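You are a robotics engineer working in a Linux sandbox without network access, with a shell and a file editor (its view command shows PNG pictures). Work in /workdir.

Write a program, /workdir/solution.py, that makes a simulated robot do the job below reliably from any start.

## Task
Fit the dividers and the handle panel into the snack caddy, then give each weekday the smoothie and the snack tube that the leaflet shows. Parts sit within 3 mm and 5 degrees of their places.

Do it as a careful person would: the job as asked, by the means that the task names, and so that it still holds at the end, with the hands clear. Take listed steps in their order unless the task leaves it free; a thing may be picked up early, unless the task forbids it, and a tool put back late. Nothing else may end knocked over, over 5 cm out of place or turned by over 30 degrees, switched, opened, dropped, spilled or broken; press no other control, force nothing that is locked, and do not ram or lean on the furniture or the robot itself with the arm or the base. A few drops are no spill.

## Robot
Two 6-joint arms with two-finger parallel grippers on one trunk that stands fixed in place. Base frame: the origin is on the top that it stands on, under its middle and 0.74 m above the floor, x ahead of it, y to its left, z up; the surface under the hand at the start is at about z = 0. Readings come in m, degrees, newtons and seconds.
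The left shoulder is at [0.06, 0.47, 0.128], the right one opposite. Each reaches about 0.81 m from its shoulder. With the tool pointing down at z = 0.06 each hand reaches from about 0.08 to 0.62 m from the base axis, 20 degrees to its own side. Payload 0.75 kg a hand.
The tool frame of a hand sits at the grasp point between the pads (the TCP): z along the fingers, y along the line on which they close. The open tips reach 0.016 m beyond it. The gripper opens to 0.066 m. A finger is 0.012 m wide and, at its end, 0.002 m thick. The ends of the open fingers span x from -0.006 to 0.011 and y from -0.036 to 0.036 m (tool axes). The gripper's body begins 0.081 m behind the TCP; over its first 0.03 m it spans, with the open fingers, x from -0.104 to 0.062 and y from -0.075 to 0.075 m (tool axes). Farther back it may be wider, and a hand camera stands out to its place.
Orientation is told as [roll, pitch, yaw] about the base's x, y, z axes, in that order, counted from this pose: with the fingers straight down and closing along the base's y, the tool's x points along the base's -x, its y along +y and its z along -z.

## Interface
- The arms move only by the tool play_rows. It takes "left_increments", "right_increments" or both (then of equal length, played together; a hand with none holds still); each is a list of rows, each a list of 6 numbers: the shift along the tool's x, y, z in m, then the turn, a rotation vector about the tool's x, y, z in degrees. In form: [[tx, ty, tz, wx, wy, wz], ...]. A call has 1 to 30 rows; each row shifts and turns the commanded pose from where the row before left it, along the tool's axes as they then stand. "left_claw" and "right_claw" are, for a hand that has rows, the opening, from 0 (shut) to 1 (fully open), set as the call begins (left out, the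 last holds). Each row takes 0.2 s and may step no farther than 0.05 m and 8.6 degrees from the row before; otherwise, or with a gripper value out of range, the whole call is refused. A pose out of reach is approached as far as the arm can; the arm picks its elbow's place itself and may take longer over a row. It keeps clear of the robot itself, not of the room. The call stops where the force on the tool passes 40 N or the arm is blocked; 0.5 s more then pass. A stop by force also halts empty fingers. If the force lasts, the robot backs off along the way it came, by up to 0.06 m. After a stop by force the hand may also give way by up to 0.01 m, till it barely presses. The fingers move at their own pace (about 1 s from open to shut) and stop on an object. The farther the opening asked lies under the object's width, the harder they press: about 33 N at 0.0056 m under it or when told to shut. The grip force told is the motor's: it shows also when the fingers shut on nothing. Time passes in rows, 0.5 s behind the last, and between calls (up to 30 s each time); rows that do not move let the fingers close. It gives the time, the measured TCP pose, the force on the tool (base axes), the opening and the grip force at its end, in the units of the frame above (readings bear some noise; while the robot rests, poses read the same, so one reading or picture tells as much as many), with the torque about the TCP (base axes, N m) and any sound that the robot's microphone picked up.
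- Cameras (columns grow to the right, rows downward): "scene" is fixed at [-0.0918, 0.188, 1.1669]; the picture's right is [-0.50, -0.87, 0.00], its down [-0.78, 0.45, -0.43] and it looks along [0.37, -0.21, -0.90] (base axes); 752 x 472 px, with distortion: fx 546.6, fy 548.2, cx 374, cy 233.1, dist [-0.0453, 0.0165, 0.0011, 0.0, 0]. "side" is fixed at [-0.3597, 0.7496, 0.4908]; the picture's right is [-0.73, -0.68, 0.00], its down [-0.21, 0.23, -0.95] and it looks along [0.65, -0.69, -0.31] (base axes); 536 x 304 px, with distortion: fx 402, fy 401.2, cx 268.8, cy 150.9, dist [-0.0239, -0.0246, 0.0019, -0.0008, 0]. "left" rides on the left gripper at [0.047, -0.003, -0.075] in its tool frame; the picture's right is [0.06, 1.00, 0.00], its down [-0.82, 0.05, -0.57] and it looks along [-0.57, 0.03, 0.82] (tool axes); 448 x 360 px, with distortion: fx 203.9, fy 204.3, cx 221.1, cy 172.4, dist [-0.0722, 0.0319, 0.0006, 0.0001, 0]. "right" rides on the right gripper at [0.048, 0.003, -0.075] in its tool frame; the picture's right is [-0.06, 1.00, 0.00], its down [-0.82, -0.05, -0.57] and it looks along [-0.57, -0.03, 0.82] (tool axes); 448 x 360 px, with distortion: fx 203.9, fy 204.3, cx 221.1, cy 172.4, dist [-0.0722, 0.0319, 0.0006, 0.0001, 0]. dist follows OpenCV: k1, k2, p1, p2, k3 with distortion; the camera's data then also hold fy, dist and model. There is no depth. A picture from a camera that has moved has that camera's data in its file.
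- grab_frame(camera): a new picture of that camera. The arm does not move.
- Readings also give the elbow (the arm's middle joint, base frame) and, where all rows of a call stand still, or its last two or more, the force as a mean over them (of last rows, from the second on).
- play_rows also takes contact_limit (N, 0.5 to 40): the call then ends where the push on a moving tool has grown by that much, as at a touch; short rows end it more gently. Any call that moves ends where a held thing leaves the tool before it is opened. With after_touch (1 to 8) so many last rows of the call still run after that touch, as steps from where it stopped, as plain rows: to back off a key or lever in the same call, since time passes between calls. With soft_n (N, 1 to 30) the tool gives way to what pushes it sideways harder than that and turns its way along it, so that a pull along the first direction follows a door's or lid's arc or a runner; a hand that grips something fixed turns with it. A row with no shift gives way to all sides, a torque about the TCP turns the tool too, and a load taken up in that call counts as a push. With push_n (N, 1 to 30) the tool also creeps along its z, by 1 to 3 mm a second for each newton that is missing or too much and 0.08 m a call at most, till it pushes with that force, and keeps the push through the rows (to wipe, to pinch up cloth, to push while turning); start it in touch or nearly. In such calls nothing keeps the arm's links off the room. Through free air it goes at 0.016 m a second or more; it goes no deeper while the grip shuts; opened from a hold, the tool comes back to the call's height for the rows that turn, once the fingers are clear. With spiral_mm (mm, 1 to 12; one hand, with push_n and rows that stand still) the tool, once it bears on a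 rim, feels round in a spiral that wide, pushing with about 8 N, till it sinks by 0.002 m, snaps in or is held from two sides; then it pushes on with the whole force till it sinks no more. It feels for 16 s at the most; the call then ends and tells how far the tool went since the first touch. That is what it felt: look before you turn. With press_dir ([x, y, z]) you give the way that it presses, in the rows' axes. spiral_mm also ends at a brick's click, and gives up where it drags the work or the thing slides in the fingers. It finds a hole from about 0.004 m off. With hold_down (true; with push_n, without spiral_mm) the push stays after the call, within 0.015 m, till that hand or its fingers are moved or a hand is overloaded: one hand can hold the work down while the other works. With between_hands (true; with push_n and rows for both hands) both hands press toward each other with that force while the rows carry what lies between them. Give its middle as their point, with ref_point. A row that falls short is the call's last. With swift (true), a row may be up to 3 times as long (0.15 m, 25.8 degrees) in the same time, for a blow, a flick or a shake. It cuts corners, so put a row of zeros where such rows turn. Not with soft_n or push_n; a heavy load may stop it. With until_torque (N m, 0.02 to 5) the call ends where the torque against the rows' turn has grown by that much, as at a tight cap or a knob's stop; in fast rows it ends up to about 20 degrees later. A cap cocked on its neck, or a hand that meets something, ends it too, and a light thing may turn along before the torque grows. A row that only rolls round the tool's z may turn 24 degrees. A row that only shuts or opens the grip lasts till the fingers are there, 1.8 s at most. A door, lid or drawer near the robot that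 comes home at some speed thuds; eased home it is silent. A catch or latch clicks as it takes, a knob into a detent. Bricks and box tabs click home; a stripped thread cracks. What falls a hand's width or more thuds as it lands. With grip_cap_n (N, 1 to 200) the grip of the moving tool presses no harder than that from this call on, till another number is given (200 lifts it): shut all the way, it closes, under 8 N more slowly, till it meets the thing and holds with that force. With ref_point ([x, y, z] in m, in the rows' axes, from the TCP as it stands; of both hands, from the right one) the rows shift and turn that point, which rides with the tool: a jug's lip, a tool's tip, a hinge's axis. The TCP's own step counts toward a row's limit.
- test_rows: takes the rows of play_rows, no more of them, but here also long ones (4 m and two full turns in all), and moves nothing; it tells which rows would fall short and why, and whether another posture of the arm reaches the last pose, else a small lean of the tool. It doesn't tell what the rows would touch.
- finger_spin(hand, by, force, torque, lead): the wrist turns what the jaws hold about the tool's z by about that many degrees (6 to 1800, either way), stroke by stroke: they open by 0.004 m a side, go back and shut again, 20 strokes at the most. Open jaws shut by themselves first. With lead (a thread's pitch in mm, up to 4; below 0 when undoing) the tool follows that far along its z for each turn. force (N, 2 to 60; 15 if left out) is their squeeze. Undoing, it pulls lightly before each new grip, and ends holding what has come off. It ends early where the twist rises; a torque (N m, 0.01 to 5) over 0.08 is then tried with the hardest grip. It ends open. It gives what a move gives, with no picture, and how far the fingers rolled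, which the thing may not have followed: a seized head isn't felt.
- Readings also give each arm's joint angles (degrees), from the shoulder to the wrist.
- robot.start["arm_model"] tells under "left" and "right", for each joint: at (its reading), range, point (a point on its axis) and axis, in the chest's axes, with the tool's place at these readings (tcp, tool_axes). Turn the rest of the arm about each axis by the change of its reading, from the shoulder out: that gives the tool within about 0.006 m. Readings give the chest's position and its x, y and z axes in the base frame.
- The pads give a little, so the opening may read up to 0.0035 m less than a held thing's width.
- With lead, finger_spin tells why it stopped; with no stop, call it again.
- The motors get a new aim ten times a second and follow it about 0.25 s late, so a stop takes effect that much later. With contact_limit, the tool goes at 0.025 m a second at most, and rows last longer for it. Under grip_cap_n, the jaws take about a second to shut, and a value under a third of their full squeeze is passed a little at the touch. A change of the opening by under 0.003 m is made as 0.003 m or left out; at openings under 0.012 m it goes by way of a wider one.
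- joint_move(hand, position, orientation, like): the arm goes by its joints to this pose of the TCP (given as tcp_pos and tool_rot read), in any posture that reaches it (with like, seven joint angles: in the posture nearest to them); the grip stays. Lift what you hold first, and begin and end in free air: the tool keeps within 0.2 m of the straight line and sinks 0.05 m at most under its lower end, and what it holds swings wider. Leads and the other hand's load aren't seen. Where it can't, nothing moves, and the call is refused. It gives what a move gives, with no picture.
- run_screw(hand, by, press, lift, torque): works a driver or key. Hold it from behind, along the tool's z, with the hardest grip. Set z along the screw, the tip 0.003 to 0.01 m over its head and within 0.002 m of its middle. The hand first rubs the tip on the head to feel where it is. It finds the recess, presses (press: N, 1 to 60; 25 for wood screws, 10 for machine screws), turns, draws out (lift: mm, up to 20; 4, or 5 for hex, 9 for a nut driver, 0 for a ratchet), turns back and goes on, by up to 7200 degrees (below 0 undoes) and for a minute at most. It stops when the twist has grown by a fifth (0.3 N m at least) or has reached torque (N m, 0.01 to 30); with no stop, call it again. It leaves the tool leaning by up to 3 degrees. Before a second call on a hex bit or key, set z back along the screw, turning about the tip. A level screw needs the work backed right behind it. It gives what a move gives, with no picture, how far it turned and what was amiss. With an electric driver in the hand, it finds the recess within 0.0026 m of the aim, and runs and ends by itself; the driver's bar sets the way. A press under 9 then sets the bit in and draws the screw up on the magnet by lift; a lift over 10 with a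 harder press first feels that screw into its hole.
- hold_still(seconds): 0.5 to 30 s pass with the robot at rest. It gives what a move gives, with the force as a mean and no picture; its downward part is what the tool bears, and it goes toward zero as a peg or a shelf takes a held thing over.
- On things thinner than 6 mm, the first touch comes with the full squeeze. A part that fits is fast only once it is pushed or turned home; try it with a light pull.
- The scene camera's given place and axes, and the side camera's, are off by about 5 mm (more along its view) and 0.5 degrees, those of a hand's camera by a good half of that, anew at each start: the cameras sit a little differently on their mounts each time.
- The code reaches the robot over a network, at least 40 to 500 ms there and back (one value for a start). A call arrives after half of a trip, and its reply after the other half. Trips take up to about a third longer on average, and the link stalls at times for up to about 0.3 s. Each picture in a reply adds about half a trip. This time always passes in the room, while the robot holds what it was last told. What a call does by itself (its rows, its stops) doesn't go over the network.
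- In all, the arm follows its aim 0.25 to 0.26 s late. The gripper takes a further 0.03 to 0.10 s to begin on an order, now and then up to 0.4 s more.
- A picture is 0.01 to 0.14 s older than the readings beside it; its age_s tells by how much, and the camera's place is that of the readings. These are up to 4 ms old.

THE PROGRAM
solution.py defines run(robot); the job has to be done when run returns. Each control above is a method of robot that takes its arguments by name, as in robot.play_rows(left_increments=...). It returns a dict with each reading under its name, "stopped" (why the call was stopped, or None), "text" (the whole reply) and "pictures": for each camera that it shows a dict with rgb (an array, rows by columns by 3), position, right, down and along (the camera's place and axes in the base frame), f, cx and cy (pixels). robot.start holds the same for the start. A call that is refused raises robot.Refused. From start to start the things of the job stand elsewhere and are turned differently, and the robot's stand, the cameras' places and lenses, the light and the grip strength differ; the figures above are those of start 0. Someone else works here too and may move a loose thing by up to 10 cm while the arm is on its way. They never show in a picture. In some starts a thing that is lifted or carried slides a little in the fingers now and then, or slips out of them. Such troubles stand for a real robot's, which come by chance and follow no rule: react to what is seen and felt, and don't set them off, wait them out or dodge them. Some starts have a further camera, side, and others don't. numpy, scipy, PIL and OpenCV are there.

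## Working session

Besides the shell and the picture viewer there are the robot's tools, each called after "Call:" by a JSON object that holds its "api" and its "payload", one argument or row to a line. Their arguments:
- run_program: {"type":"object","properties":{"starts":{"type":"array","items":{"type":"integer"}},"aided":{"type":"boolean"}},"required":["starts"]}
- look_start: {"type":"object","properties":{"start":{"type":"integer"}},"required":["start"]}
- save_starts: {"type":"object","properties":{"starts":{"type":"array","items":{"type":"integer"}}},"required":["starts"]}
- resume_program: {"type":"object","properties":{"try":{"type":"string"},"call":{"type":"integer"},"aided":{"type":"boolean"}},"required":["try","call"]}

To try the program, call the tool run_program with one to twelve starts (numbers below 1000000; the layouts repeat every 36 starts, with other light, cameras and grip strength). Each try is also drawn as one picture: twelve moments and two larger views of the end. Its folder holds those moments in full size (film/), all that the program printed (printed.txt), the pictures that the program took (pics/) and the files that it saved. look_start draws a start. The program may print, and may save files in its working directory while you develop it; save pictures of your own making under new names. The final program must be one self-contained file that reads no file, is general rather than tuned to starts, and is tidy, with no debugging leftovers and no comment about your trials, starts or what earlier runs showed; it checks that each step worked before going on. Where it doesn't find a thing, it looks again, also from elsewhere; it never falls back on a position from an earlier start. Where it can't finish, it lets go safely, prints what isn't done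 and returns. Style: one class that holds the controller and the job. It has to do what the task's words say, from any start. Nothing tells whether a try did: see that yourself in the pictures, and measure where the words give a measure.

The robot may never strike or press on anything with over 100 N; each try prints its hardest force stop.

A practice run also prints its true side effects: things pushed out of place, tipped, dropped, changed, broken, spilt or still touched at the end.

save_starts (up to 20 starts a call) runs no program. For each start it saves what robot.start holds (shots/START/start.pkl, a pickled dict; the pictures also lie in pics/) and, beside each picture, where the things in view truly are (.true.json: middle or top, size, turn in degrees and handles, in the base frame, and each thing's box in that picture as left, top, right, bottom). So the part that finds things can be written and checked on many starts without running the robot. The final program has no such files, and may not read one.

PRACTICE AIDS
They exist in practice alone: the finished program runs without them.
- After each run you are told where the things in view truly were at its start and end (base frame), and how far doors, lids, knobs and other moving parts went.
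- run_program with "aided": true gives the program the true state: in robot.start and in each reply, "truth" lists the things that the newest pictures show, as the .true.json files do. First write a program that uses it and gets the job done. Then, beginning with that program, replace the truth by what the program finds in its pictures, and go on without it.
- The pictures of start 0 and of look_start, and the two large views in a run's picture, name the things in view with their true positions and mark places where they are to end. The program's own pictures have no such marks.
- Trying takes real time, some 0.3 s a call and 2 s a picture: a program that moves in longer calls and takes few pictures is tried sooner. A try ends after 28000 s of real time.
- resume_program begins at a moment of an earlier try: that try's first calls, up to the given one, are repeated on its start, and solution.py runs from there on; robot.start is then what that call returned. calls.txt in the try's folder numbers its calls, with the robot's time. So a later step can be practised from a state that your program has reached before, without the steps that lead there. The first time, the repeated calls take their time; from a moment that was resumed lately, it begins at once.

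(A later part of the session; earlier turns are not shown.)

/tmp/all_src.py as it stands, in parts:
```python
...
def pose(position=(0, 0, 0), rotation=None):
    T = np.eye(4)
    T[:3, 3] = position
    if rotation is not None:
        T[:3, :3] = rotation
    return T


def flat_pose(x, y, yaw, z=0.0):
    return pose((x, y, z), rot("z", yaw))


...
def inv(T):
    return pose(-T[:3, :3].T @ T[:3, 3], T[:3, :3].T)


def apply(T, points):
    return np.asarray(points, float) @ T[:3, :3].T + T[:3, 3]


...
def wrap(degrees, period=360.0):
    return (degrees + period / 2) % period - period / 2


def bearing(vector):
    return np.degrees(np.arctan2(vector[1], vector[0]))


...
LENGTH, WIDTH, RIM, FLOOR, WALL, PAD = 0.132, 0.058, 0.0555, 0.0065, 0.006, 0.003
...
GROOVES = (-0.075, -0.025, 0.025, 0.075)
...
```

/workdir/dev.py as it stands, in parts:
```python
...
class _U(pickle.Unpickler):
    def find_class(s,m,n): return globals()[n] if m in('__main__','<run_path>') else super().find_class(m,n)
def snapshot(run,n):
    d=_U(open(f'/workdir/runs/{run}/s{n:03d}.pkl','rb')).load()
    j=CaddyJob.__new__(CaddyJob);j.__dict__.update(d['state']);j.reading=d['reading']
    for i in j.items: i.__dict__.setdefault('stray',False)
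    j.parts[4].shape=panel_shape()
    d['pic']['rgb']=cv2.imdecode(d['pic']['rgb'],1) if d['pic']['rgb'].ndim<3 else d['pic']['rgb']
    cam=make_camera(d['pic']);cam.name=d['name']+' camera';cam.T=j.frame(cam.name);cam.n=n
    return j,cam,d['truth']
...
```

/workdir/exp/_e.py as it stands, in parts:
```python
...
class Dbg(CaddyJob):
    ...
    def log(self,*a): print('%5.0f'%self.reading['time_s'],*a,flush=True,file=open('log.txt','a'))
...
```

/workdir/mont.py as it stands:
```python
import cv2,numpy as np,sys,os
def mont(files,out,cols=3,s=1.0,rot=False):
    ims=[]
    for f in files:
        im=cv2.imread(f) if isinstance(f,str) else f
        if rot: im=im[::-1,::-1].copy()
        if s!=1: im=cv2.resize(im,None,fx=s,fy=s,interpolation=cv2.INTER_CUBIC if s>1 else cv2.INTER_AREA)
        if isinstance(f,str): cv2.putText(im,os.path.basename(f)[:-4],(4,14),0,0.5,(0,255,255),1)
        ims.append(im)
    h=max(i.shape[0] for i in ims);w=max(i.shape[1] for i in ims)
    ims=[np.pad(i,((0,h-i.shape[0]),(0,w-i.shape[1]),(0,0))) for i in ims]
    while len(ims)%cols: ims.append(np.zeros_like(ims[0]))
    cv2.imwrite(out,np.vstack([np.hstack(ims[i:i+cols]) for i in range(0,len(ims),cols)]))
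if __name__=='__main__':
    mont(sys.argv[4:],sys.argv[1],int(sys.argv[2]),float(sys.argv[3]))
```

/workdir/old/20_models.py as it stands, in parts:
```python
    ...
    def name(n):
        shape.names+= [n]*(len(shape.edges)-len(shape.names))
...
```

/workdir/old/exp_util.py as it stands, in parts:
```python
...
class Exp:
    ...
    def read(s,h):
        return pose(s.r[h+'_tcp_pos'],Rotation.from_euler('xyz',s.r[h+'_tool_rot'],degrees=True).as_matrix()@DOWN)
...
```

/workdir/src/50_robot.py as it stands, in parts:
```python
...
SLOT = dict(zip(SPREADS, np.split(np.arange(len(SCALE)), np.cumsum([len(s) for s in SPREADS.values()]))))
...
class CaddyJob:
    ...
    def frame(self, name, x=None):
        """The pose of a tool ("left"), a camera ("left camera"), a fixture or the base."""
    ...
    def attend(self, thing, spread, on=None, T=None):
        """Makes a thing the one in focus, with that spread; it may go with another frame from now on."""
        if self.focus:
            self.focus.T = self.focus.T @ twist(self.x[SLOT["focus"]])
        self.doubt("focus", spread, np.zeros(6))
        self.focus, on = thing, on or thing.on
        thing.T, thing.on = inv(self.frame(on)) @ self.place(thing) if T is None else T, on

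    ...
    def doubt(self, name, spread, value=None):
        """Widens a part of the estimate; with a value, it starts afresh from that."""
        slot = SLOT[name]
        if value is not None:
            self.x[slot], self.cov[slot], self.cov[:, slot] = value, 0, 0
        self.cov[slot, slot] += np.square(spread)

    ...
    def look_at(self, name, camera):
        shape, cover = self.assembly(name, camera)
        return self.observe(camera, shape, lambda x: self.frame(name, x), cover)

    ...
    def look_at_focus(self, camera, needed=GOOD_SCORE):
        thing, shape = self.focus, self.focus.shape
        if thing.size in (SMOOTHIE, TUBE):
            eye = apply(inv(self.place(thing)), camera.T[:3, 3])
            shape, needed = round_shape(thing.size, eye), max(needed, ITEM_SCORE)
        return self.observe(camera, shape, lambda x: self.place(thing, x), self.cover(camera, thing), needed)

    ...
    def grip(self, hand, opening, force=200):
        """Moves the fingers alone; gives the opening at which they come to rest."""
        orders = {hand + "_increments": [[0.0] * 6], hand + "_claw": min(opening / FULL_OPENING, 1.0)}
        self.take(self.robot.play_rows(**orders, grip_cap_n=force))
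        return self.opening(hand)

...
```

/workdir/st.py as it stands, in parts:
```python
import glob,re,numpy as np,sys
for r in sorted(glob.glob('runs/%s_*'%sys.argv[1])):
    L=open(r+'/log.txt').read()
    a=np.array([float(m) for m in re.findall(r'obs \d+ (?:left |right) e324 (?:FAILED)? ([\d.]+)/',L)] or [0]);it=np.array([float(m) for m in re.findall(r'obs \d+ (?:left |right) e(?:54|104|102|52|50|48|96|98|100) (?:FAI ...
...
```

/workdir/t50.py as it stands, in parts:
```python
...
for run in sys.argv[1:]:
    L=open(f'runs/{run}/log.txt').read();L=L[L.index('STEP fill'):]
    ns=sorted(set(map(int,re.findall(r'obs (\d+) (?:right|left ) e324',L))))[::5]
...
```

Call:
{"api": "run_program", "payload": {
  "starts": [82,83,84,85,86,87,88,89],
  "aided": true
}}

```text
start 82: the program ran to its end; ended at 1004 s after 510 calls; force stops 0; side effects: none; picture: runs/028_start82/film.png
truly, at the start (base frame, m): snack caddy middle [0.274, -0.041, 0.028], turned 6.0 degrees; divider middle [0.293, 0.342, 0.034], turned 0.0 degrees; divider middle [0.293, 0.282, 0.034], turned 0.0 degrees; divider middle [0.293, 0.222, 0.034], turned 0.0 degrees; divider middle [0.293, 0.162, 0.034], turned 0.0 degrees; handle panel middle [0.408, 0.252, 0.072], turned -90.0 degrees; strawberry smoothie middle [0.272, -0.414, 0.059], turned 129.0 degrees; mango smoothie middle [0.324, -0.23, 0.059], turned -162.0 degrees; blueberry smoothie middle [0.37, -0.14, 0.02], turned -178.0 degrees; strawberry smoothie middle [0.427, -0.563, 0.019], turned 3.0 degrees; mango smoothie middle [0.514, -0.313, 0.019], turned 89.0 degrees; raisin tube middle [0.102, -0.314, 0.041], turned 6.0 degrees; pistachio tube middle [0.333, -0.381, 0.05], turned -84.0 degrees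; apricot tube middle [0.174, -0.265, 0.041], turned 147.0 degrees; cashew tube middle [0.227, -0.171, 0.041], turned 118.0 degrees; almond tube middle [0.258, -0.249, 0.05], turned -108.0 degrees
truly, at the end (base frame, m): snack caddy middle [0.273, -0.038, 0.028], turned 7.0 degrees; divider middle [0.199, -0.047, 0.031], turned -83.0 degrees; divider middle [0.248, -0.041, 0.031], turned -83.0 degrees; divider middle [0.298, -0.035, 0.031], turned -83.0 degrees; divider middle [0.348, -0.03, 0.031], turned -83.0 degrees; handle panel middle [0.274, -0.038, 0.069], turned -173.0 degrees; strawberry smoothie middle [0.322, -0.008, 0.056], turned -164.0 degrees; mango smoothie middle [0.37, -0.001, 0.056], turned -170.0 degrees; blueberry smoothie middle [0.272, -0.011, 0.056], turned 10.0 degrees; strawberry smoothie middle [0.173, -0.021, 0.056], turned -12.0 degrees; mango smoothie middle [0.222, -0.019, 0.056], turned 27.0 degrees; raisin tube middle [0.18, -0.074, 0.047], turned 118.0 degrees; pistachio tube middle [0.227, -0.07, 0.047], turned -48.0 degrees; apricot tube middle [0.277, -0.063, 0.047], turned -41.0 degrees; cashew tube middle [0.329, -0.056, 0.047], turned -174.0 degrees; almond tube middle [0.377, -0.051, 0.047], turned 169.0 degrees
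OK worst 4.2

start 83: the program ran to its end; ended at 670 s after 420 calls; force stops 0; side effects: none; picture: runs/028_start83/film.png
truly, at the start (base frame, m): snack caddy middle [0.231, -0.055, 0.028], turned 8.0 degrees; divider middle [0.243, 0.342, 0.034], turned 0.0 degrees; divider middle [0.243, 0.282, 0.034], turned 0.0 degrees; divider middle [0.243, 0.222, 0.034], turned 0.0 degrees; divider middle [0.243, 0.162, 0.034], turned 0.0 degrees; handle panel middle [0.358, 0.252, 0.072], turned -90.0 degrees; strawberry smoothie middle [0.39, -0.177, 0.05], turned 26.0 degrees; mango smoothie middle [0.283, -0.249, 0.059], turned -96.0 degrees; blueberry smoothie middle [0.375, -0.286, 0.059], turned 146.0 degrees; strawberry smoothie middle [0.229, -0.454, 0.059], turned -131.0 degrees; mango smoothie middle [0.371, -0.432, 0.059], turned 15.0 degrees; raisin tube middle [0.043, -0.27, 0.041], turned -23.0 degrees; pistachio tube middle [0.39, -0.351, 0.05], turned -178.0 degrees; apricot tube middle [0.218, -0.317, 0.05], turned 75.0 degrees; cashew tube middle [0.283, -0.315, 0.05], turned -100.0 degrees; almond tube middle [0.208, -0.249, 0.05], turned -108.0 degrees
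truly, at the end (base frame, m): snack caddy middle [0.23, -0.039, 0.028], turned 0.0 degrees; divider middle [0.155, -0.038, 0.031], turned -90.0 degrees; divider middle [0.205, -0.039, 0.031], turned -90.0 degrees; divider middle [0.256, -0.038, 0.031], turned -90.0 degrees; divider middle [0.305, -0.039, 0.031], turned -90.0 degrees; handle panel middle [0.23, -0.039, 0.069], turned 180.0 degrees; strawberry smoothie middle [0.281, -0.014, 0.056], turned 56.0 degrees; mango smoothie middle [0.332, -0.011, 0.056], turned -97.0 degrees; blueberry smoothie middle [0.231, -0.012, 0.056], turned -154.0 degrees; strawberry smoothie middle [0.131, -0.01, 0.056], turned -40.0 degrees; mango smoothie middle [0.18, -0.011, 0.056], turned 104.0 degrees; raisin tube middle [0.131, -0.061, 0.047], turned 142.0 degrees; pistachio tube middle [0.18, -0.063, 0.047], turned -133.0 degrees; apricot tube middle [0.23, -0.063, 0.047], turned -15.0 degrees; cashew tube middle [0.282, -0.067, 0.047], turned -116.0 degrees; almond tube middle [0.329, -0.066, 0.047], turned 117.0 degrees
OK worst 4.2

start 84: the program ran to its end; ended at 732 s after 431 calls; force stops 0; side effects: none; picture: runs/028_start84/film.png
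truly, at the start (base frame, m): snack caddy middle [0.244, -0.039, 0.028], turned -136.0 degrees; divider middle [0.293, 0.342, 0.034], turned 0.0 degrees; divider middle [0.293, 0.282, 0.034], turned 0.0 degrees; divider middle [0.293, 0.222, 0.034], turned 0.0 degrees; divider middle [0.293, 0.162, 0.034], turned 0.0 degrees; handle panel middle [0.408, 0.252, 0.072], turned -90.0 degrees; strawberry smoothie middle [0.408, -0.315, 0.059], turned -105.0 degrees; mango smoothie middle [0.332, -0.226, 0.059], turned 73.0 degrees; blueberry smoothie middle [0.408, -0.249, 0.059], turned -87.0 degrees; strawberry smoothie middle [0.402, -0.554, 0.02], turned 3.0 degrees; mango smoothie middle [0.408, -0.381, 0.059], turned -69.0 degrees; raisin tube middle [0.102, -0.279, 0.041], turned -104.0 degrees; pistachio tube middle [0.301, -0.395, 0.05], turned -7.0 degrees; apricot tube middle [0.173, -0.283, 0.041], turned -147.0 degrees; cashew tube middle [0.317, -0.293, 0.05], turned -15.0 degrees; almond tube middle [0.233, -0.418, 0.05], turned 138.0 degrees
truly, at the end (base frame, m): snack caddy middle [0.243, -0.039, 0.028], turned -135.0 degrees; divider middle [0.19, -0.092, 0.031], turned -45.0 degrees; divider middle [0.225, -0.057, 0.031], turned -45.0 degrees; divider middle [0.26, -0.022, 0.031], turned -45.0 degrees; divider middle [0.296, 0.014, 0.031], turned -45.0 degrees; handle panel middle [0.243, -0.04, 0.069], turned 45.0 degrees; strawberry smoothie middle [0.226, -0.094, 0.056], turned 171.0 degrees; mango smoothie middle [0.192, -0.128, 0.056], turned 104.0 degrees; blueberry smoothie middle [0.26, -0.056, 0.056], turned -162.0 degrees; strawberry smoothie middle [0.334, 0.015, 0.056], turned 155.0 degrees; mango smoothie middle [0.298, -0.023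, 0.056], turned -129.0 degrees; raisin tube middle [0.295, 0.05, 0.047], turned 31.0 degrees; pistachio tube middle [0.259, 0.013, 0.047], turned 67.0 degrees; apricot tube middle [0.225, -0.021, 0.047], turned -26.0 degrees; cashew tube middle [0.191, -0.056, 0.047], turned -61.0 degrees; almond tube middle [0.155, -0.093, 0.047], turned 93.0 degrees
OK worst 2.6

start 85: the program ran to its end; ended at 772 s after 401 calls; force stops 0; side effects: none; picture: runs/028_start85/film.png
truly, at the start (base frame, m): snack caddy middle [0.239, -0.056, 0.028], turned 63.0 degrees; divider middle [0.293, 0.342, 0.034], turned 0.0 degrees; divider middle [0.293, 0.282, 0.034], turned 0.0 degrees; divider middle [0.293, 0.222, 0.034], turned 0.0 degrees; divider middle [0.293, 0.162, 0.034], turned 0.0 degrees; handle panel middle [0.408, 0.252, 0.072], turned -90.0 degrees; strawberry smoothie middle [0.442, -0.176, 0.05], turned 1.0 degrees; mango smoothie middle [0.333, -0.249, 0.059], turned -96.0 degrees; blueberry smoothie middle [0.423, -0.281, 0.059], turned 130.0 degrees; strawberry smoothie middle [0.424, -0.467, 0.059], turned 82.0 degrees; mango smoothie middle [0.435, -0.399, 0.059], turned -152.0 degrees; raisin tube middle [0.085, -0.272, 0.041], turned 167.0 degrees; pistachio tube middle [0.349, -0.382, 0.05], turned 173.0 degrees; apricot tube middle [0.235, -0.404, 0.05], turned -93.0 degrees; cashew tube middle [0.347, -0.319, 0.05], turned 76.0 degrees; almond tube middle [0.172, -0.238, 0.018], turned -87.0 degrees
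truly, at the end (base frame, m): snack caddy middle [0.238, -0.058, 0.028], turned 64.0 degrees; divider middle [0.204, -0.126, 0.031], turned -26.0 degrees; divider middle [0.226, -0.081, 0.031], turned -26.0 degrees; divider middle [0.249, -0.036, 0.031], turned -26.0 degrees; divider middle [0.271, 0.009, 0.031], turned -26.0 degrees; handle panel middle [0.237, -0.058, 0.069], turned 64.0 degrees; strawberry smoothie middle [0.237, -0.001, 0.056], turned 123.0 degrees; mango smoothie middle [0.259, 0.043, 0.056], turned -78.0 degrees; blueberry smoothie middle [0.215, -0.046, 0.056], turned -106.0 degrees; strawberry smoothie middle [0.169, -0.136, 0.056], turned 160.0 degrees; mango smoothie middle [0.192, -0.09, 0.056], turned -14.0 degrees; raisin tube middle [0.216, -0.159, 0.047], turned -24.0 degrees; pistachio tube middle [0.239, -0.116, 0.047], turned -79.0 degrees; apricot tube middle [0.26, -0.071, 0.047], turned 0.0 degrees; cashew tube middle [0.282, -0.023, 0.047], turned 50.0 degrees; almond tube middle [0.305, 0.021, 0.047], turned 137.0 degrees
696  row 10 (right hand): the held thing left the tool
OK worst 2.2

start 86: the program ran to its end; ended at 934 s after 493 calls; force stops 0; side effects: none; picture: runs/028_start86/film.png
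truly, at the start (base frame, m): snack caddy middle [0.264, -0.044, 0.028], turned -36.0 degrees; divider middle [0.293, 0.342, 0.034], turned 0.0 degrees; divider middle [0.293, 0.282, 0.034], turned 0.0 degrees; divider middle [0.293, 0.222, 0.034], turned 0.0 degrees; divider middle [0.293, 0.162, 0.034], turned 0.0 degrees; handle panel middle [0.408, 0.252, 0.072], turned -90.0 degrees; strawberry smoothie middle [0.408, -0.315, 0.059], turned -105.0 degrees; mango smoothie middle [0.339, -0.238, 0.059], turned 93.0 degrees; blueberry smoothie middle [0.437, -0.232, 0.059], turned 59.0 degrees; strawberry smoothie middle [0.429, -0.549, 0.019], turned 2.0 degrees; mango smoothie middle [0.408, -0.381, 0.059], turned -69.0 degrees; raisin tube middle [0.233, -0.361, 0.05], turned 24.0 degrees; pistachio tube middle [0.291, -0.422, 0.05], turned 164.0 degrees; apricot tube middle [0.094, -0.297, 0.041], turned -177.0 degrees; cashew tube middle [0.32, -0.348, 0.05], turned -58.0 degrees; almond tube middle [0.271, -0.241, 0.05], turned -73.0 degrees
truly, at the end (base frame, m): snack caddy middle [0.267, -0.046, 0.028], turned -27.0 degrees; divider middle [0.289, -0.058, 0.031], turned -117.0 degrees; divider middle [0.244, -0.034, 0.031], turned -117.0 degrees; divider middle [0.333, -0.08, 0.031], turned -117.0 degrees; divider middle [0.2, -0.012, 0.031], turned -117.0 degrees; handle panel middle [0.267, -0.046, 0.069], turned 153.0 degrees; strawberry smoothie middle [0.324, -0.048, 0.056], turned -72.0 degrees; mango smoothie middle [0.368, -0.068, 0.056], turned 112.0 degrees; blueberry smoothie middle [0.277, -0.026, 0.056], turned 91.0 degrees; strawberry smoothie middle [0.189, 0.023, 0.056], turned -67.0 degrees; mango smoothie middle [0.233, -0.003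, 0.056], turned -20.0 degrees; raisin tube middle [0.167, -0.024, 0.047], turned 131.0 degrees; pistachio tube middle [0.209, -0.047, 0.047], turned -177.0 degrees; apricot tube middle [0.256, -0.068, 0.047], turned -53.0 degrees; cashew tube middle [0.301, -0.091, 0.047], turned 4.0 degrees; almond tube middle [0.345, -0.114, 0.047], turned -10.0 degrees
OK worst 3.7

start 87: the program ran to its end; ended at 691 s after 449 calls; force stops 0; side effects: none; picture: runs/028_start87/film.png
truly, at the start (base frame, m): snack caddy middle [0.244, -0.027, 0.028], turned -37.0 degrees; divider middle [0.293, 0.342, 0.034], turned 0.0 degrees; divider middle [0.293, 0.282, 0.034], turned 0.0 degrees; divider middle [0.293, 0.222, 0.034], turned 0.0 degrees; divider middle [0.293, 0.162, 0.034], turned 0.0 degrees; handle panel middle [0.408, 0.252, 0.072], turned -90.0 degrees; strawberry smoothie middle [0.424, -0.388, 0.059], turned 118.0 degrees; mango smoothie middle [0.429, -0.179, 0.05], turned 33.0 degrees; blueberry smoothie middle [0.408, -0.249, 0.059], turned -87.0 degrees; strawberry smoothie middle [0.428, -0.469, 0.059], turned -75.0 degrees; mango smoothie middle [0.33, -0.222, 0.059], turned -139.0 degrees; raisin tube middle [0.097, -0.343, 0.041], turned -40.0 degrees; pistachio tube middle [0.318, -0.412, 0.05], turned 25.0 degrees; apricot tube middle [0.116, -0.28, 0.041], turned -89.0 degrees; cashew tube middle [0.333, -0.315, 0.05], turned -100.0 degrees; almond tube middle [0.258, -0.249, 0.05], turned -108.0 degrees
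truly, at the end (base frame, m): snack caddy middle [0.247, -0.03, 0.028], turned -37.0 degrees; divider middle [0.306, -0.076, 0.031], turned -128.0 degrees; divider middle [0.267, -0.045, 0.031], turned -127.0 degrees; divider middle [0.227, -0.015, 0.031], turned -127.0 degrees; divider middle [0.188, 0.016, 0.031], turned 53.0 degrees; handle panel middle [0.247, -0.03, 0.069], turned 143.0 degrees; strawberry smoothie middle [0.184, 0.052, 0.056], turned 155.0 degrees; mango smoothie middle [0.342, -0.069, 0.056], turned 41.0 degrees; blueberry smoothie middle [0.263, -0.008, 0.056], turned -65.0 degrees; strawberry smoothie middle [0.301, -0.04, 0.056], turned -23.0 degrees; mango smoothie middle [0.224, 0.023, 0.056], turned -117.0 degrees; raisin tube middle [0.152, 0.012, 0.047], turned 72.0 degrees; pistachio tube middle [0.191, -0.02, 0.047], turned 32.0 degrees; apricot tube middle [0.231, -0.048, 0.047], turned 39.0 degrees; cashew tube middle [0.272, -0.079, 0.047], turned -48.0 degrees; almond tube middle [0.309, -0.11, 0.047], turned 34.0 degrees
OK worst 2.8

start 88: the program ran to its end; ended at 735 s after 433 calls; force stops 0; side effects: none; picture: runs/028_start88/film.png
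truly, at the start (base frame, m): snack caddy middle [0.298, -0.029, 0.028], turned 145.0 degrees; divider middle [0.293, 0.342, 0.034], turned 0.0 degrees; divider middle [0.293, 0.282, 0.034], turned 0.0 degrees; divider middle [0.293, 0.222, 0.034], turned 0.0 degrees; divider middle [0.293, 0.162, 0.034], turned 0.0 degrees; handle panel middle [0.408, 0.252, 0.072], turned -90.0 degrees; strawberry smoothie middle [0.408, -0.315, 0.059], turned -105.0 degrees; mango smoothie middle [0.305, -0.241, 0.059], turned 38.0 degrees; blueberry smoothie middle [0.422, -0.186, 0.05], turned 179.0 degrees; strawberry smoothie middle [0.237, -0.447, 0.059], turned -79.0 degrees; mango smoothie middle [0.408, -0.381, 0.059], turned -69.0 degrees; raisin tube middle [0.267, -0.367, 0.05], turned -9.0 degrees; pistachio tube middle [0.333, -0.381, 0.05], turned -84.0 degrees; apricot tube middle [0.07, -0.266, 0.041], turned -20.0 degrees; cashew tube middle [0.333, -0.315, 0.05], turned -100.0 degrees; almond tube middle [0.232, -0.248, 0.05], turned 27.0 degrees
truly, at the end (base frame, m): snack caddy middle [0.297, -0.016, 0.028], turned 156.0 degrees; divider middle [0.275, -0.006, 0.031], turned -114.0 degrees; divider middle [0.32, -0.026, 0.031], turned -114.0 degrees; divider middle [0.229, 0.015, 0.031], turned -115.0 degrees; divider middle [0.366, -0.047, 0.031], turned -114.0 degrees; handle panel middle [0.297, -0.016, 0.069], turned 156.0 degrees; strawberry smoothie middle [0.241, -0.017, 0.056], turned -85.0 degrees; mango smoothie middle [0.196, 0.005, 0.056], turned 57.0 degrees; blueberry smoothie middle [0.287, -0.036, 0.056], turned -147.0 degrees; strawberry smoothie middle [0.38, -0.08, 0.056], turned -14.0 degrees; mango smoothie middle [0.333, -0.057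, 0.056], turned -4.0 degrees; raisin tube middle [0.397, -0.034, 0.047], turned 162.0 degrees; pistachio tube middle [0.354, -0.014, 0.047], turned -49.0 degrees; apricot tube middle [0.309, 0.008, 0.047], turned -75.0 degrees; cashew tube middle [0.264, 0.029, 0.047], turned -35.0 degrees; almond tube middle [0.217, 0.048, 0.047], turned 76.0 degrees
OK worst 4.2

start 89: the program ran to its end; ended at 684 s after 405 calls; force stops 0; side effects: none; picture: runs/028_start89/film.png
truly, at the start (base frame, m): snack caddy middle [0.22, -0.003, 0.028], turned 168.0 degrees; divider middle [0.293, 0.342, 0.034], turned 0.0 degrees; divider middle [0.293, 0.282, 0.034], turned 0.0 degrees; divider middle [0.293, 0.222, 0.034], turned 0.0 degrees; divider middle [0.293, 0.162, 0.034], turned 0.0 degrees; handle panel middle [0.408, 0.252, 0.072], turned -90.0 degrees; strawberry smoothie middle [0.408, -0.315, 0.059], turned -105.0 degrees; mango smoothie middle [0.333, -0.249, 0.059], turned -96.0 degrees; blueberry smoothie middle [0.408, -0.249, 0.059], turned -87.0 degrees; strawberry smoothie middle [0.261, -0.467, 0.059], turned 20.0 degrees; mango smoothie middle [0.42, -0.433, 0.059], turned 109.0 degrees; raisin tube middle [0.106, -0.266, 0.041], turned 62.0 degrees; pistachio tube middle [0.333, -0.381, 0.05], turned -84.0 degrees; apricot tube middle [0.224, -0.34, 0.05], turned -118.0 degrees; cashew tube middle [0.239, -0.234, 0.05], turned -20.0 degrees; almond tube middle [0.406, -0.17, 0.041], turned -142.0 degrees
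truly, at the end (base frame, m): snack caddy middle [0.22, -0.001, 0.028], turned 168.0 degrees; divider middle [0.147, 0.015, 0.031], turned -102.0 degrees; divider middle [0.196, 0.004, 0.031], turned -102.0 degrees; divider middle [0.244, -0.006, 0.031], turned -102.0 degrees; divider middle [0.294, -0.017, 0.031], turned -102.0 degrees; handle panel middle [0.221, -0.001, 0.069], turned 168.0 degrees; strawberry smoothie middle [0.313, -0.046, 0.056], turned -57.0 degrees; mango smoothie middle [0.117, -0.005, 0.056], turned -108.0 degrees; blueberry smoothie middle [0.215, -0.025, 0.056], turned -39.0 degrees; strawberry smoothie middle [0.165, -0.016, 0.056], turned 83.0 degrees; mango smoothie middle [0.265, -0.036, 0.056], turned -157.0 degrees; raisin tube middle [0.324, 0.003, 0.047], turned -128.0 degrees; pistachio tube middle [0.275, 0.013, 0.047], turned -51.0 degrees; apricot tube middle [0.226, 0.024, 0.047], turned -70.0 degrees; cashew tube middle [0.177, 0.034, 0.047], turned 27.0 degrees; almond tube middle [0.129, 0.044, 0.047], turned -64.0 degrees
OK worst 1.9
```

```bash
cd /workdir && ls runs/028_start82/film | tail -4; python3 - <<'E'
import cv2
im=cv2.imread('/workdir/runs/028_start82/film.png');print(im.shape)
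h=im.shape[0];cv2.imwrite('/workdir/v/a.png',im[int(h*0.55):])
E
python3 - <<'E'
import json
d=json.load(open('/workdir/shots/10/pics/000_scene.true.json'));print(d.keys());print(d['things'][0]);print(d['things'][6]);print({k:v for k,v in d.items() if k!='things'})
E
```

```text
08_596s.png
09_753s.png
10_887s.png
11_1004s.png
(1000, 1280, 3)
dict_keys(['time_s', 'things'])
{'name': 'snack caddy', 'centre': [0.274, -0.041, 0.028], 'size': [0.264, 0.116, 0.056], 'yaw': 6.0, 'tilt': 0, 'foot_top_z': [0.0, 0.056], 'box': [348, 176, 464, 309]}
{'name': 'strawberry smoothie', 'centre': [0.272, -0.414, 0.059], 'size': [0.039, 0.039, 0.1], 'yaw': 129.0, 'tilt': 0, 'foot_top_z': [0.009, 0.109], 'box': [539, 147, 569, 179]}
{'time_s': 0.0}
```

View /workdir/v/a.png

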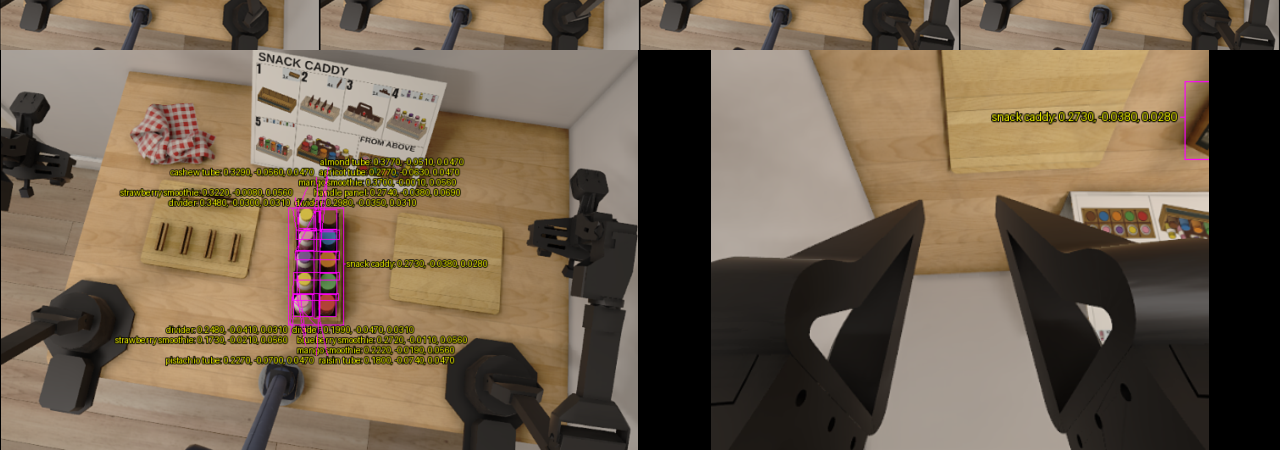

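```bash
cd /workdir && cat > t59.py <<'E'
# item offsets: right after release (truth, seen) and at the end (truth)
exec(open("dev.py").read())
import re
def caddy_true(tr):
    cad=[t for t in tr if 'caddy' in t['name']]
    if not cad: return None
    cad=cad[0];c=np.array(cad['centre'][:2]);yaw=cad['yaw'];C=inv(flat_pose(*c,yaw))
    A=[(1/.3,0,0),(0,1/.3,0),(0,0,1/.3)];b=[0,0,0]
    for t in tr:
        p=apply(C,t['centre'])*1e3
        if t['name']=='divider' and abs(p[1])<3:
            g=min(GROOVES,key=lambda g:abs(g*1e3-p[0]))*1e3
            A+=[(1/.4,0,0),(0,1/.45,np.radians(g)/.45),(0,0,1/.45)];b+=[(p[0]-g)/.4,p[1]/.45,wrap(t['yaw']-yaw,90)/.45]
        if t['name']=='handle panel' and abs(p[1])<3: A+=[(0,1/.38,0),(0,0,1/.32)];b+=[p[1]/.38,wrap(t['yaw']-yaw,90)/.32]
    v=np.linalg.lstsq(np.array(A),np.array(b),rcond=None)[0]
    return flat_pose(*(c+v[:2]/1e3),yaw+v[2])
def off(tr,item):
    C=caddy_true(tr)
    ds=[apply(inv(C),t['centre'])[:2]-item.cell for t in tr if t['name']==item.name] if C is not None else []
    return min(ds,key=np.linalg.norm)*1e3 if ds else np.full(2,np.nan)
if __name__=='__main__':
  rows=[]
  for r in sorted(glob.glob('runs/%s_*'%sys.argv[1])):
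    run=r[5:];L=open(r+'/log.txt').read()
    if ' OK ' not in L: continue
    last=max(int(f[-7:-4]) for f in glob.glob(r+'/s???.pkl'));end=snapshot(run,last)[2]
    L=L[L.index('STEP fill'):]
    for n in re.findall(r'obs (\d+) [^\n]*\n *\d+   confirmed',L):
        j,cam,tr=snapshot(run,int(n));it=j.focus
        j.doubt('caddy',(0.001,0.001,0.5));j.look_at('caddy',cam)
        j.attend(it,(0.002,0.002,0.0005,0.2,0.2,0.01),T=pose((*it.cell,FLOOR)));f=j.look_at_focus(cam,0.5)
        seen=j.x[SLOT['focus']][:2]*1e3;sd=np.sqrt(np.diag(j.cov))[SLOT['focus']][:2]*1e3
        tool=inv(j.frame('caddy'))@j.frame(cam.name.split()[0])
        rows.append(dict(run=run,n=int(n),name=it.name,cell=it.cell,lean=it.hold.grip.lean,yaw=bearing(tool[:,1])-90,after=off(tr,it),end=off(end,it),seen=seen,sd=sd,ok=bool(f)))
  pickle.dump(rows,open('/tmp/offs.pkl','wb'))
E
python3 t59.py '02[678]'; cat > t60.py <<'E'
import pickle,numpy as np
np.set_printoptions(precision=1,suppress=True)
R=pickle.load(open('/tmp/offs.pkl','rb'))
for kind in ('smoothie','tube'):
    r=[x for x in R if kind in x['name']];g=lambda k:np.array([x[k] for x in r])
    a,e,s=g('after'),g('end'),g('seen');y=np.radians(g('yaw'))
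    T=lambda v:np.c_[v[:,0]*np.cos(y)+v[:,1]*np.sin(y),-v[:,0]*np.sin(y)+v[:,1]*np.cos(y)]
    n=np.linalg.norm(e,axis=1)
    print(kind,len(r),'>3:',(n>3).sum(),'>2.5:',(n>2.5).sum(),'end mean',e.mean(0),'sd',e.std(0),'| after (tool axes) mean',np.nanmean(T(a),0),'sd',np.nanstd(T(a),0),'| end-after sd',np.nanstd(e-a,0),'| seen-after (tool)',np.nanmean(T(s-a),0),np.nanstd(T(s-a),0),'claimed',g('sd').mean(0))
for x in R:
    if np.linalg.norm(x['end'])>2.6 or np.linalg.norm(x['seen'])>2.6: print(x['run'],x['n'],x['name'][:3],np.array(x['cell'])*1e3,'lean',x['lean'],'yaw %.0f'%((x['yaw']+180)%360-180),'seen',x['seen'],'after',x['after'],'end',x['end'])
E
python3 t60.py
```

```text
smoothie 115 >3: 13 >2.5: 20 end mean [-0.  -0.6] sd [1.1 1.5] | after (tool axes) mean [ 0.4 -0.2] sd [1.6 1. ] | end-after sd [0.2 0.2] | seen-after (tool) [-0.4  0.1] [0.6 0.5] claimed [0.5 0.5]
tube 114 >3: 7 >2.5: 18 end mean [0.1 0.3] sd [1.4 1.3] | after (tool axes) mean [ 0.3 -0.1] sd [1.3 1.3] | end-after sd [0.2 0.1] | seen-after (tool) [-0.6  0.1] [0.6 0.6] claimed [0.5 0.5]
026_start100 126 cas [ 50. -26.] lean 10 yaw 106 seen [1.7 0.3] after [2.4 1.2] end [2.4 1.2]
026_start103 111 man [100.  26.] lean 20 yaw 30 seen [2.2 1.6] after [3.1 2.8] end [3.1 2.8]
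026_start103 118 apr [  0. -26.] lean 20 yaw 90 seen [2.1 0.5] after [2.4 2.7] end [2.4 2.7]
026_start103 145 alm [100. -26.] lean 10 yaw 45 seen [3.6 2.5] after [4.4 2.8] end [4.4 2.8]
026_start105 85 blu [ 0. 26.] lean -10 yaw 90 seen [-0.1 -3.5] after [ 0.4 -4.2] end [ 0.4 -4.2]
026_start105 106 man [100.  26.] lean 0 yaw 165 seen [-2.5  0.5] after [-3.5 -0.2] end [-3.5 -0.2]
026_start105 134 rai [-100.  -26.] lean -10 yaw -45 seen [-2.3 -1.5] after [-2.6 -1.4] end [-2.6 -1.4]
026_start73 103 man [100.  26.] lean 0 yaw -90 seen [-0.9 -3.3] after [-2.5 -4.9] end [-2.5 -4.9]
026_start73 110 pis [-50. -26.] lean 10 yaw -120 seen [0.5 2.2] after [-0.9  1.7] end [-3.   2.4]
026_start73 124 rai [-100.  -26.] lean 20 yaw -75 seen [1.4 3.9] after [0.9 4.4] end [0.9 4.4]
026_start73 152 apr [  0. -26.] lean 20 yaw 91 seen [-1.7 -0.1] after [-2.9  0. ] end [-2.9  0. ]
026_start74 117 apr [  0. -26.] lean 20 yaw 90 seen [0.9 1.6] after [1.1 2.4] end [1.1 2.4]
026_start97 105 man [100.  26.] lean 0 yaw -105 seen [-0.5 -1.9] after [-1.1 -3.8] end [-1.1 -3.8]
027_start102 92 man [-50.  26.] lean 10 yaw -75 seen [-1.7 -0.2] after [-2.7 -1.2] end [-2.7 -1.2]
027_start102 143 alm [100. -26.] lean -10 yaw -46 seen [-1.7 -0.8] after [-2.3 -1.4] end [-2.3 -1.4]
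027_start75 85 man [-50.  26.] lean 0 yaw 106 seen [-1.6 -1. ] after [-2.8 -1.4] end [-1.8 -2.4]
027_start76 82 blu [ 0. 26.] lean 0 yaw 90 seen [-0.6 -2. ] after [-1.  -2.6] end [-1.  -2.6]
027_start76 89 man [-50.  26.] lean 0 yaw 105 seen [ 1.4 -2.4] after [ 1. -3.] end [ 1. -3.]
027_start76 131 rai [-100.  -26.] lean 0 yaw 165 seen [ 0.9 -2.3] after [ 0.7 -2.8] end [ 0.7 -2.8]
027_start79 110 apr [  0. -26.] lean 20 yaw 90 seen [0.9 1.6] after [1.2 2.7] end [1.2 2.7]
027_start79 135 alm [100. -26.] lean 10 yaw 135 seen [-1.8  0.1] after [-2.7  1. ] end [-2.7  1. ]
027_start80 142 blu [ 0. 26.] lean 10 yaw -90 seen [ 2.1 -1.5] after [ 2.  -2.1] end [ 2.  -2.1]
027_start81 82 blu [ 0. 26.] lean -10 yaw 90 seen [-0.6 -2.9] after [-1.  -2.1] end [-1.  -2.1]
028_start82 82 str [50. 26.] lean 0 yaw 75 seen [ 1.9 -2. ] after [ 2.1 -1.8] end [ 2.1 -1.9]
028_start82 110 cas [ 50. -26.] lean 10 yaw 120 seen [3.2 0.7] after [3.3 1.6] end [3.3 1.6]
028_start82 117 rai [-100.  -26.] lean 20 yaw 30 seen [2.4 0.4] after [3.2 1.5] end [3.2 1.5]
028_start82 164 str [-100.   26.] lean 0 yaw 90 seen [2.1 1.4] after [2.6 3. ] end [2.6 3. ]
028_start83 106 str [-100.   26.] lean 0 yaw 90 seen [0.7 1.4] after [0.8 2.6] end [0.8 2.6]
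028_start83 134 cas [ 50. -26.] lean 10 yaw 120 seen [ 1.6 -2.1] after [ 1.9 -2.2] end [ 1.9 -2.2]
028_start83 141 rai [-100.  -26.] lean 20 yaw 44 seen [-0.6  1.9] after [0.9 3.6] end [0.9 3.6]
028_start86 95 blu [ 0. 26.] lean -10 yaw 90 seen [-0.2 -3.4] after [ 0.  -3.4] end [ 0.  -3.4]
028_start86 102 man [-50.  26.] lean -10 yaw 89 seen [ 1.  -2.8] after [ 0.4 -2.9] end [ 0.4 -2.9]
028_start87 137 apr [  0. -26.] lean 20 yaw 90 seen [-1.5  0.7] after [-1.8  2.1] end [-1.8  2. ]
028_start88 90 blu [ 0. 26.] lean 10 yaw -90 seen [ 1.1 -2.3] after [ 0.7 -3.9] end [ 0.7 -3.9]
028_start88 97 man [-50.  26.] lean 10 yaw -75 seen [ 0.  -1.8] after [ 0.1 -3.6] end [ 0.1 -3.6]
028_start88 111 str [-100.   26.] lean 0 yaw -90 seen [-2.1 -0.7] after [-2.2 -1.8] end [-2.2 -1.8]
028_start88 118 man [100.  26.] lean 0 yaw -90 seen [ 0.5 -2.1] after [ 0.5 -4. ] end [ 0.5 -4. ]
```

```bash
cd /workdir && f(){ grep -B${3:-7} -m1 "obs $2 " runs/$1/log.txt | sed -E 's/ +/ /g; s/\[ /[/g; s/ \]/]/g' | cut -c1-140; echo; }; f 026_start105 85; f 028_start86 95; f 026_start73 103;  f 026_start73 124; f 026_start103 145; f 028_start88 90; f 028_start88 118; f 028_start82 110
```

```text
 387 obs 84 right e324 0.74/493 [-0.3 0.5 0.] [-0. 0.1 -0.]
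 387 obs 84 right e104 0.78/64 [0.4 -0.1 0.2] [-0.1 -0.3 -0.]
 387 foot [-1.4 0.2 36.6] tilt 0.4
 390 go right 4 [311. -67. 116.] miss [-1.4 1.5 0.6] [0. -0. -0.2] F [0.3, 0.6, 0.3] o26.9
 392 go right 3 [311. -67. 108.] miss [-1.5 1.1 -0.1] [0. 0. -0.2] F [-0.2, 0.0, 1.0] o26.9
 393 grip right [0.03 14.] -> 0.0322 0.1
 395 go right 6 [309. -65. 157.] miss [-0.5 1.1 -0.4] [-0.1 0.1 0.1] F [0.3, 0.3, -3.3] o32.2
 395 obs 85 right e324 0.73/517 [-0.7 0.3 0.4] [0.1 0.2 0.1]

 435 obs 94 right e324 0.78/537 [-0.3 0.1 0.5] [0. 0.1 -0.1]
 435 obs 94 right e104 0.83/67 [-0.1 -0.1 0.3] [-0. -0.1 -0.]
 435 foot [0.2 -3.4 30.] tilt 0.8
 438 go right 3 [276. -21. 114.] miss [-0.4 -1. 0.] [0.1 0.4 -0.1] F [4.6, 9.7, 0.2] o27.3
 439 go right 3 [276. -21. 106.] miss [-1.1 -1.7 -2.2] [0. 0.8 0.] F [-1.6, -6.1, 2.3] o27.3
 441 grip right [0.03 14.] -> 0.0323 0.1
 443 go right 6 [274. -22. 150.] miss [0.4 -0.5 -0.4] [0.1 -0. 0.2] F [-5.5, -9.6, -3.2] o32.3
 443 obs 95 right e324 0.76/556 [0.1 0.4 -0.4] [0.1 0. 0.]

 477 obs 102 right e324 0.78/207 [-0.1 0.7 0.] [0.2 -0. 0.]
 477 obs 102 right e104 0.81/86 [-0.1 0. 0.1] [0. -0. 0.]
 477 foot [-1.2 -2.3 33.5] tilt 0.2
 480 go right 4 [162. 18. 116.] miss [0.5 2.3 0.1] [-0.2 0.2 0.2] F [-0.2, 0.6, 1.9] o27.0
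 481 go right 3 [162. 18. 108.] miss [1.6 2.5 4.2] [0.1 -0.2 0.1] F [2.0, 8.5, -0.2] o27.0
 483 grip right [0.03 14.] -> 0.0331 0.1
 485 go right 6 [164. 21. 162.] miss [0. 2.3 3.] [-0. -0.2 -0.1] F [-0.1, -0.1, -2.6] o33.1
 485 obs 103 right e324 0.78/325 [-0.1 1.3 -0.4] [0.1 0. -0.]

 617 obs 123 right e324 0.78/181 [-0.9 -1.2 0.9] [-0.3 0.1 0.1]
 617 obs 123 right e54 0.86/67 [-0.5 -0. 0.2] [-0. 0.1 -0.]
 617 foot [0.9 2.6 30.5] tilt 0.6
 620 go right 3 [368. 29. 100.] miss [-0.3 -1.2 -4.4] [-0.1 0.4 0.3] F [0.5, 0.4, 1.6] o36.0
 621 go right 1 [368. 29. 92.] miss [-0.5 -0.3 -1.9] [0. -0.1 0.3] F [2.8, 3.0, 3.9] o36.0
 622 grip right [0.04 14.] -> 0.042 0.1
 624 go right 5 [367. 29. 140.] miss [-0.5 -1. 1.7] [-0. 0.2 0.] F [0.0, 0.2, -2.5] o42.0
 624 obs 124 right e324 0.71/224 [-0.4 -1.1 0.4] [-0.2 0.1 -0.1]

 750 obs 144 right e324 0.60/217 [-1.5 -1. 0.4] [-0.2 0.3 0.2]
 750 obs 144 right e54 0.79/70 [0.1 -0.1 0.] [-0.1 -0.1 -0.]
 750 foot [2.2 -0.2 34.7] tilt 0.4
 753 go right 4 [334. 6. 101.] miss [1.3 0.9 -0.1] [0.2 -0. 0.2] F [0.6, 1.1, 2.2] o36.1
 755 go right 2 [334. 6. 93.] miss [1.3 1.6 2.3] [0.2 -0.4 0.3] F [2.2, 4.6, 0.3] o36.1
 756 grip right [0.04 14.] -> 0.0421 0.0
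 758 go right 6 [334. 6. 145.] miss [1.6 2. 5.2] [0. -0.4 -0.1] F [-0.6, -0.6, -2.7] o42.1
 758 obs 145 right e324 0.67/223 [-2.2 -1.5 -0.5] [-0.2 0.3 -0.3]

 347 obs 89 right e324 0.65/421 [0.2 2.2 -0.1] [0.4 -0.1 0.]
 347 obs 89 right e104 0.82/95 [0.1 0. 0.6] [0. -0.2 0.]
 347 foot [0.4 -0.2 35.2] tilt 0.4
 349 go right 4 [287. -43. 118.] miss [-0.7 0.5 -0.9] [-0.2 -0. 0.3] F [0.7, 0.6, 1.8] o27.0
 350 go right 2 [287. -43. 110.] miss [-0.4 1.1 -0.3] [-0.2 -0.3 0.3] F [2.2, 2.6, 7.2] o27.0
 352 grip right [0.03 14.] -> 0.033 0.0
 354 go right 6 [287. -42. 159.] miss [0.3 1. 0.8] [-0.1 0. 0.1] F [-0.3, -0.4, -3.3] o33.0
 354 obs 90 right e324 0.60/436 [0.2 1.8 -0.1] [-0. 0. 0.]

 483 obs 117 right e324 0.72/158 [-0. 1.1 -0.] [0.2 -0. -0.1]
 483 obs 117 right e104 0.77/82 [-0.2 -0. 0.1] [-0. 0. -0.]
 483 foot [-0. -2.8 40.6] tilt 0.4
 486 go right 5 [197. 3. 116.] miss [0.9 2.7 -0.6] [0. 0.2 -0.1] F [1.1, 1.4, 1.1] o27.0
 487 go right 2 [197. 3. 108.] miss [0.8 1.9 0.2] [0.1 -0. -0.1] F [2.5, 8.8, -1.6] o27.0
 488 grip right [0.03 14.] -> 0.033 0.1
 490 go right 5 [197. 3. 159.] miss [0.5 2.5 2.5] [-0.1 -0.1 -0.] F [0.7, -0.2, -1.8] o33.0
 490 obs 118 right e324 0.66/235 [-0.4 1.5 -0.1] [0.3 0.1 0.]

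 518 obs 109 right e324 0.75/394 [1.4 1.5 1.8] [0.3 -0.3 -0.1]
 518 obs 109 right e54 0.84/67 [0.2 0. 0.4] [0. -0.3 0.]
 518 foot [-1.6 -0.7 33.8] tilt 0.3
 520 go right 4 [327. -59. 100.] miss [1.8 0.8 0.2] [0.4 0.1 -0.] F [1.3, 1.3, 1.5] o36.1
 522 go right 3 [327. -59. 92.] miss [1.3 0.6 1.5] [0.1 0.1 -0.] F [0.0, -0.2, 1.0] o36.1
 524 grip right [0.04 14.] -> 0.0422 0.0
 526 go right 5 [328. -58. 142.] miss [1.2 0.7 -2.5] [0. 0.1 0.2] F [0.5, 0.6, -3.6] o42.2
 526 obs 110 right e324 0.74/407 [-0.4 -0.5 -1.2] [-0.2 0.1 -0.1]
```

```bash
cd /workdir && sed -i 's/j.attend(it,(0.002,0.002,0.0005,0.2,0.2,0.01),T=pose((\*it.cell,FLOOR)))/j.attend(it,(0.004,0.004,0.0002,0.1,0.1,0.01),T=pose((*it.cell,FLOOR-0.0006)))/' t59.py && python3 t59.py '02[678]' && python3 t60.py | head -2; python3 - <<'E'
import pickle,numpy as np
R=pickle.load(open('/tmp/offs.pkl','rb'));a=np.array([x['after'] for x in R]);s=np.array([x['seen'] for x in R])
print(np.polyfit(s.ravel(),a.ravel(),1),np.polyfit(a.ravel(),s.ravel(),1),sum(not x['ok'] for x in R))
na,ns=np.linalg.norm(a,axis=1),np.linalg.norm(s,axis=1)
for t in (1.5,1.8,2,2.2): print(t,(ns>t).mean().round(2),np.sort(na[ns<t])[-5:].round(1))
exec(open('/workdir/dev.py').read())
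print({t['name'][:9]:(t['size'],t['foot_top_z']) for t in snapshot('028_start82',165)[2]})
E
```

```text
smoothie 115 >3: 13 >2.5: 20 end mean [-0.  -0.6] sd [1.1 1.5] | after (tool axes) mean [ 0.4 -0.2] sd [1.6 1. ] | end-after sd [0.2 0.2] | seen-after (tool) [-0.3  0.1] [0.5 0.5] claimed [0.4 0.5]
tube 114 >3: 7 >2.5: 18 end mean [0.1 0.3] sd [1.4 1.3] | after (tool axes) mean [ 0.3 -0.1] sd [1.3 1.3] | end-after sd [0.2 0.1] | seen-after (tool) [-0.4  0.1] [0.6 0.6] claimed [0.4 0.5]
[ 1.08467274 -0.03183561] [0.74350726 0.02146579] 0
1.5 0.38 [2.2 2.2 2.4 2.5 2.5]
1.8 0.26 [2.5 2.5 2.5 2.9 3. ]
2 0.2 [2.7 2.8 2.9 3.  3.1]
2.2 0.15 [2.8 2.8 2.9 3.  3.1]
{'snack cad': ([0.264, 0.116, 0.056], [0.0, 0.056]), 'divider': ([0.103, 0.004, 0.049], [0.006, 0.055]), 'handle pa': ([0.25, 0.006, 0.125], [0.006, 0.131]), 'strawberr': ([0.039, 0.039, 0.1], [0.006, 0.106]), 'mango smo': ([0.039, 0.039, 0.1], [0.006, 0.106]), 'blueberry': ([0.039, 0.039, 0.1], [0.006, 0.106]), 'raisin tu': ([0.037, 0.037, 0.082], [0.006, 0.088]), 'pistachio': ([0.037, 0.037, 0.082], [0.006, 0.088]), 'apricot t': ([0.037, 0.037, 0.082], [0.006, 0.088]), 'cashew tu': ([0.037, 0.037, 0.082], [0.006, 0.088]), 'almond tu': ([0.037, 0.037, 0.082], [0.006, 0.088])}
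```

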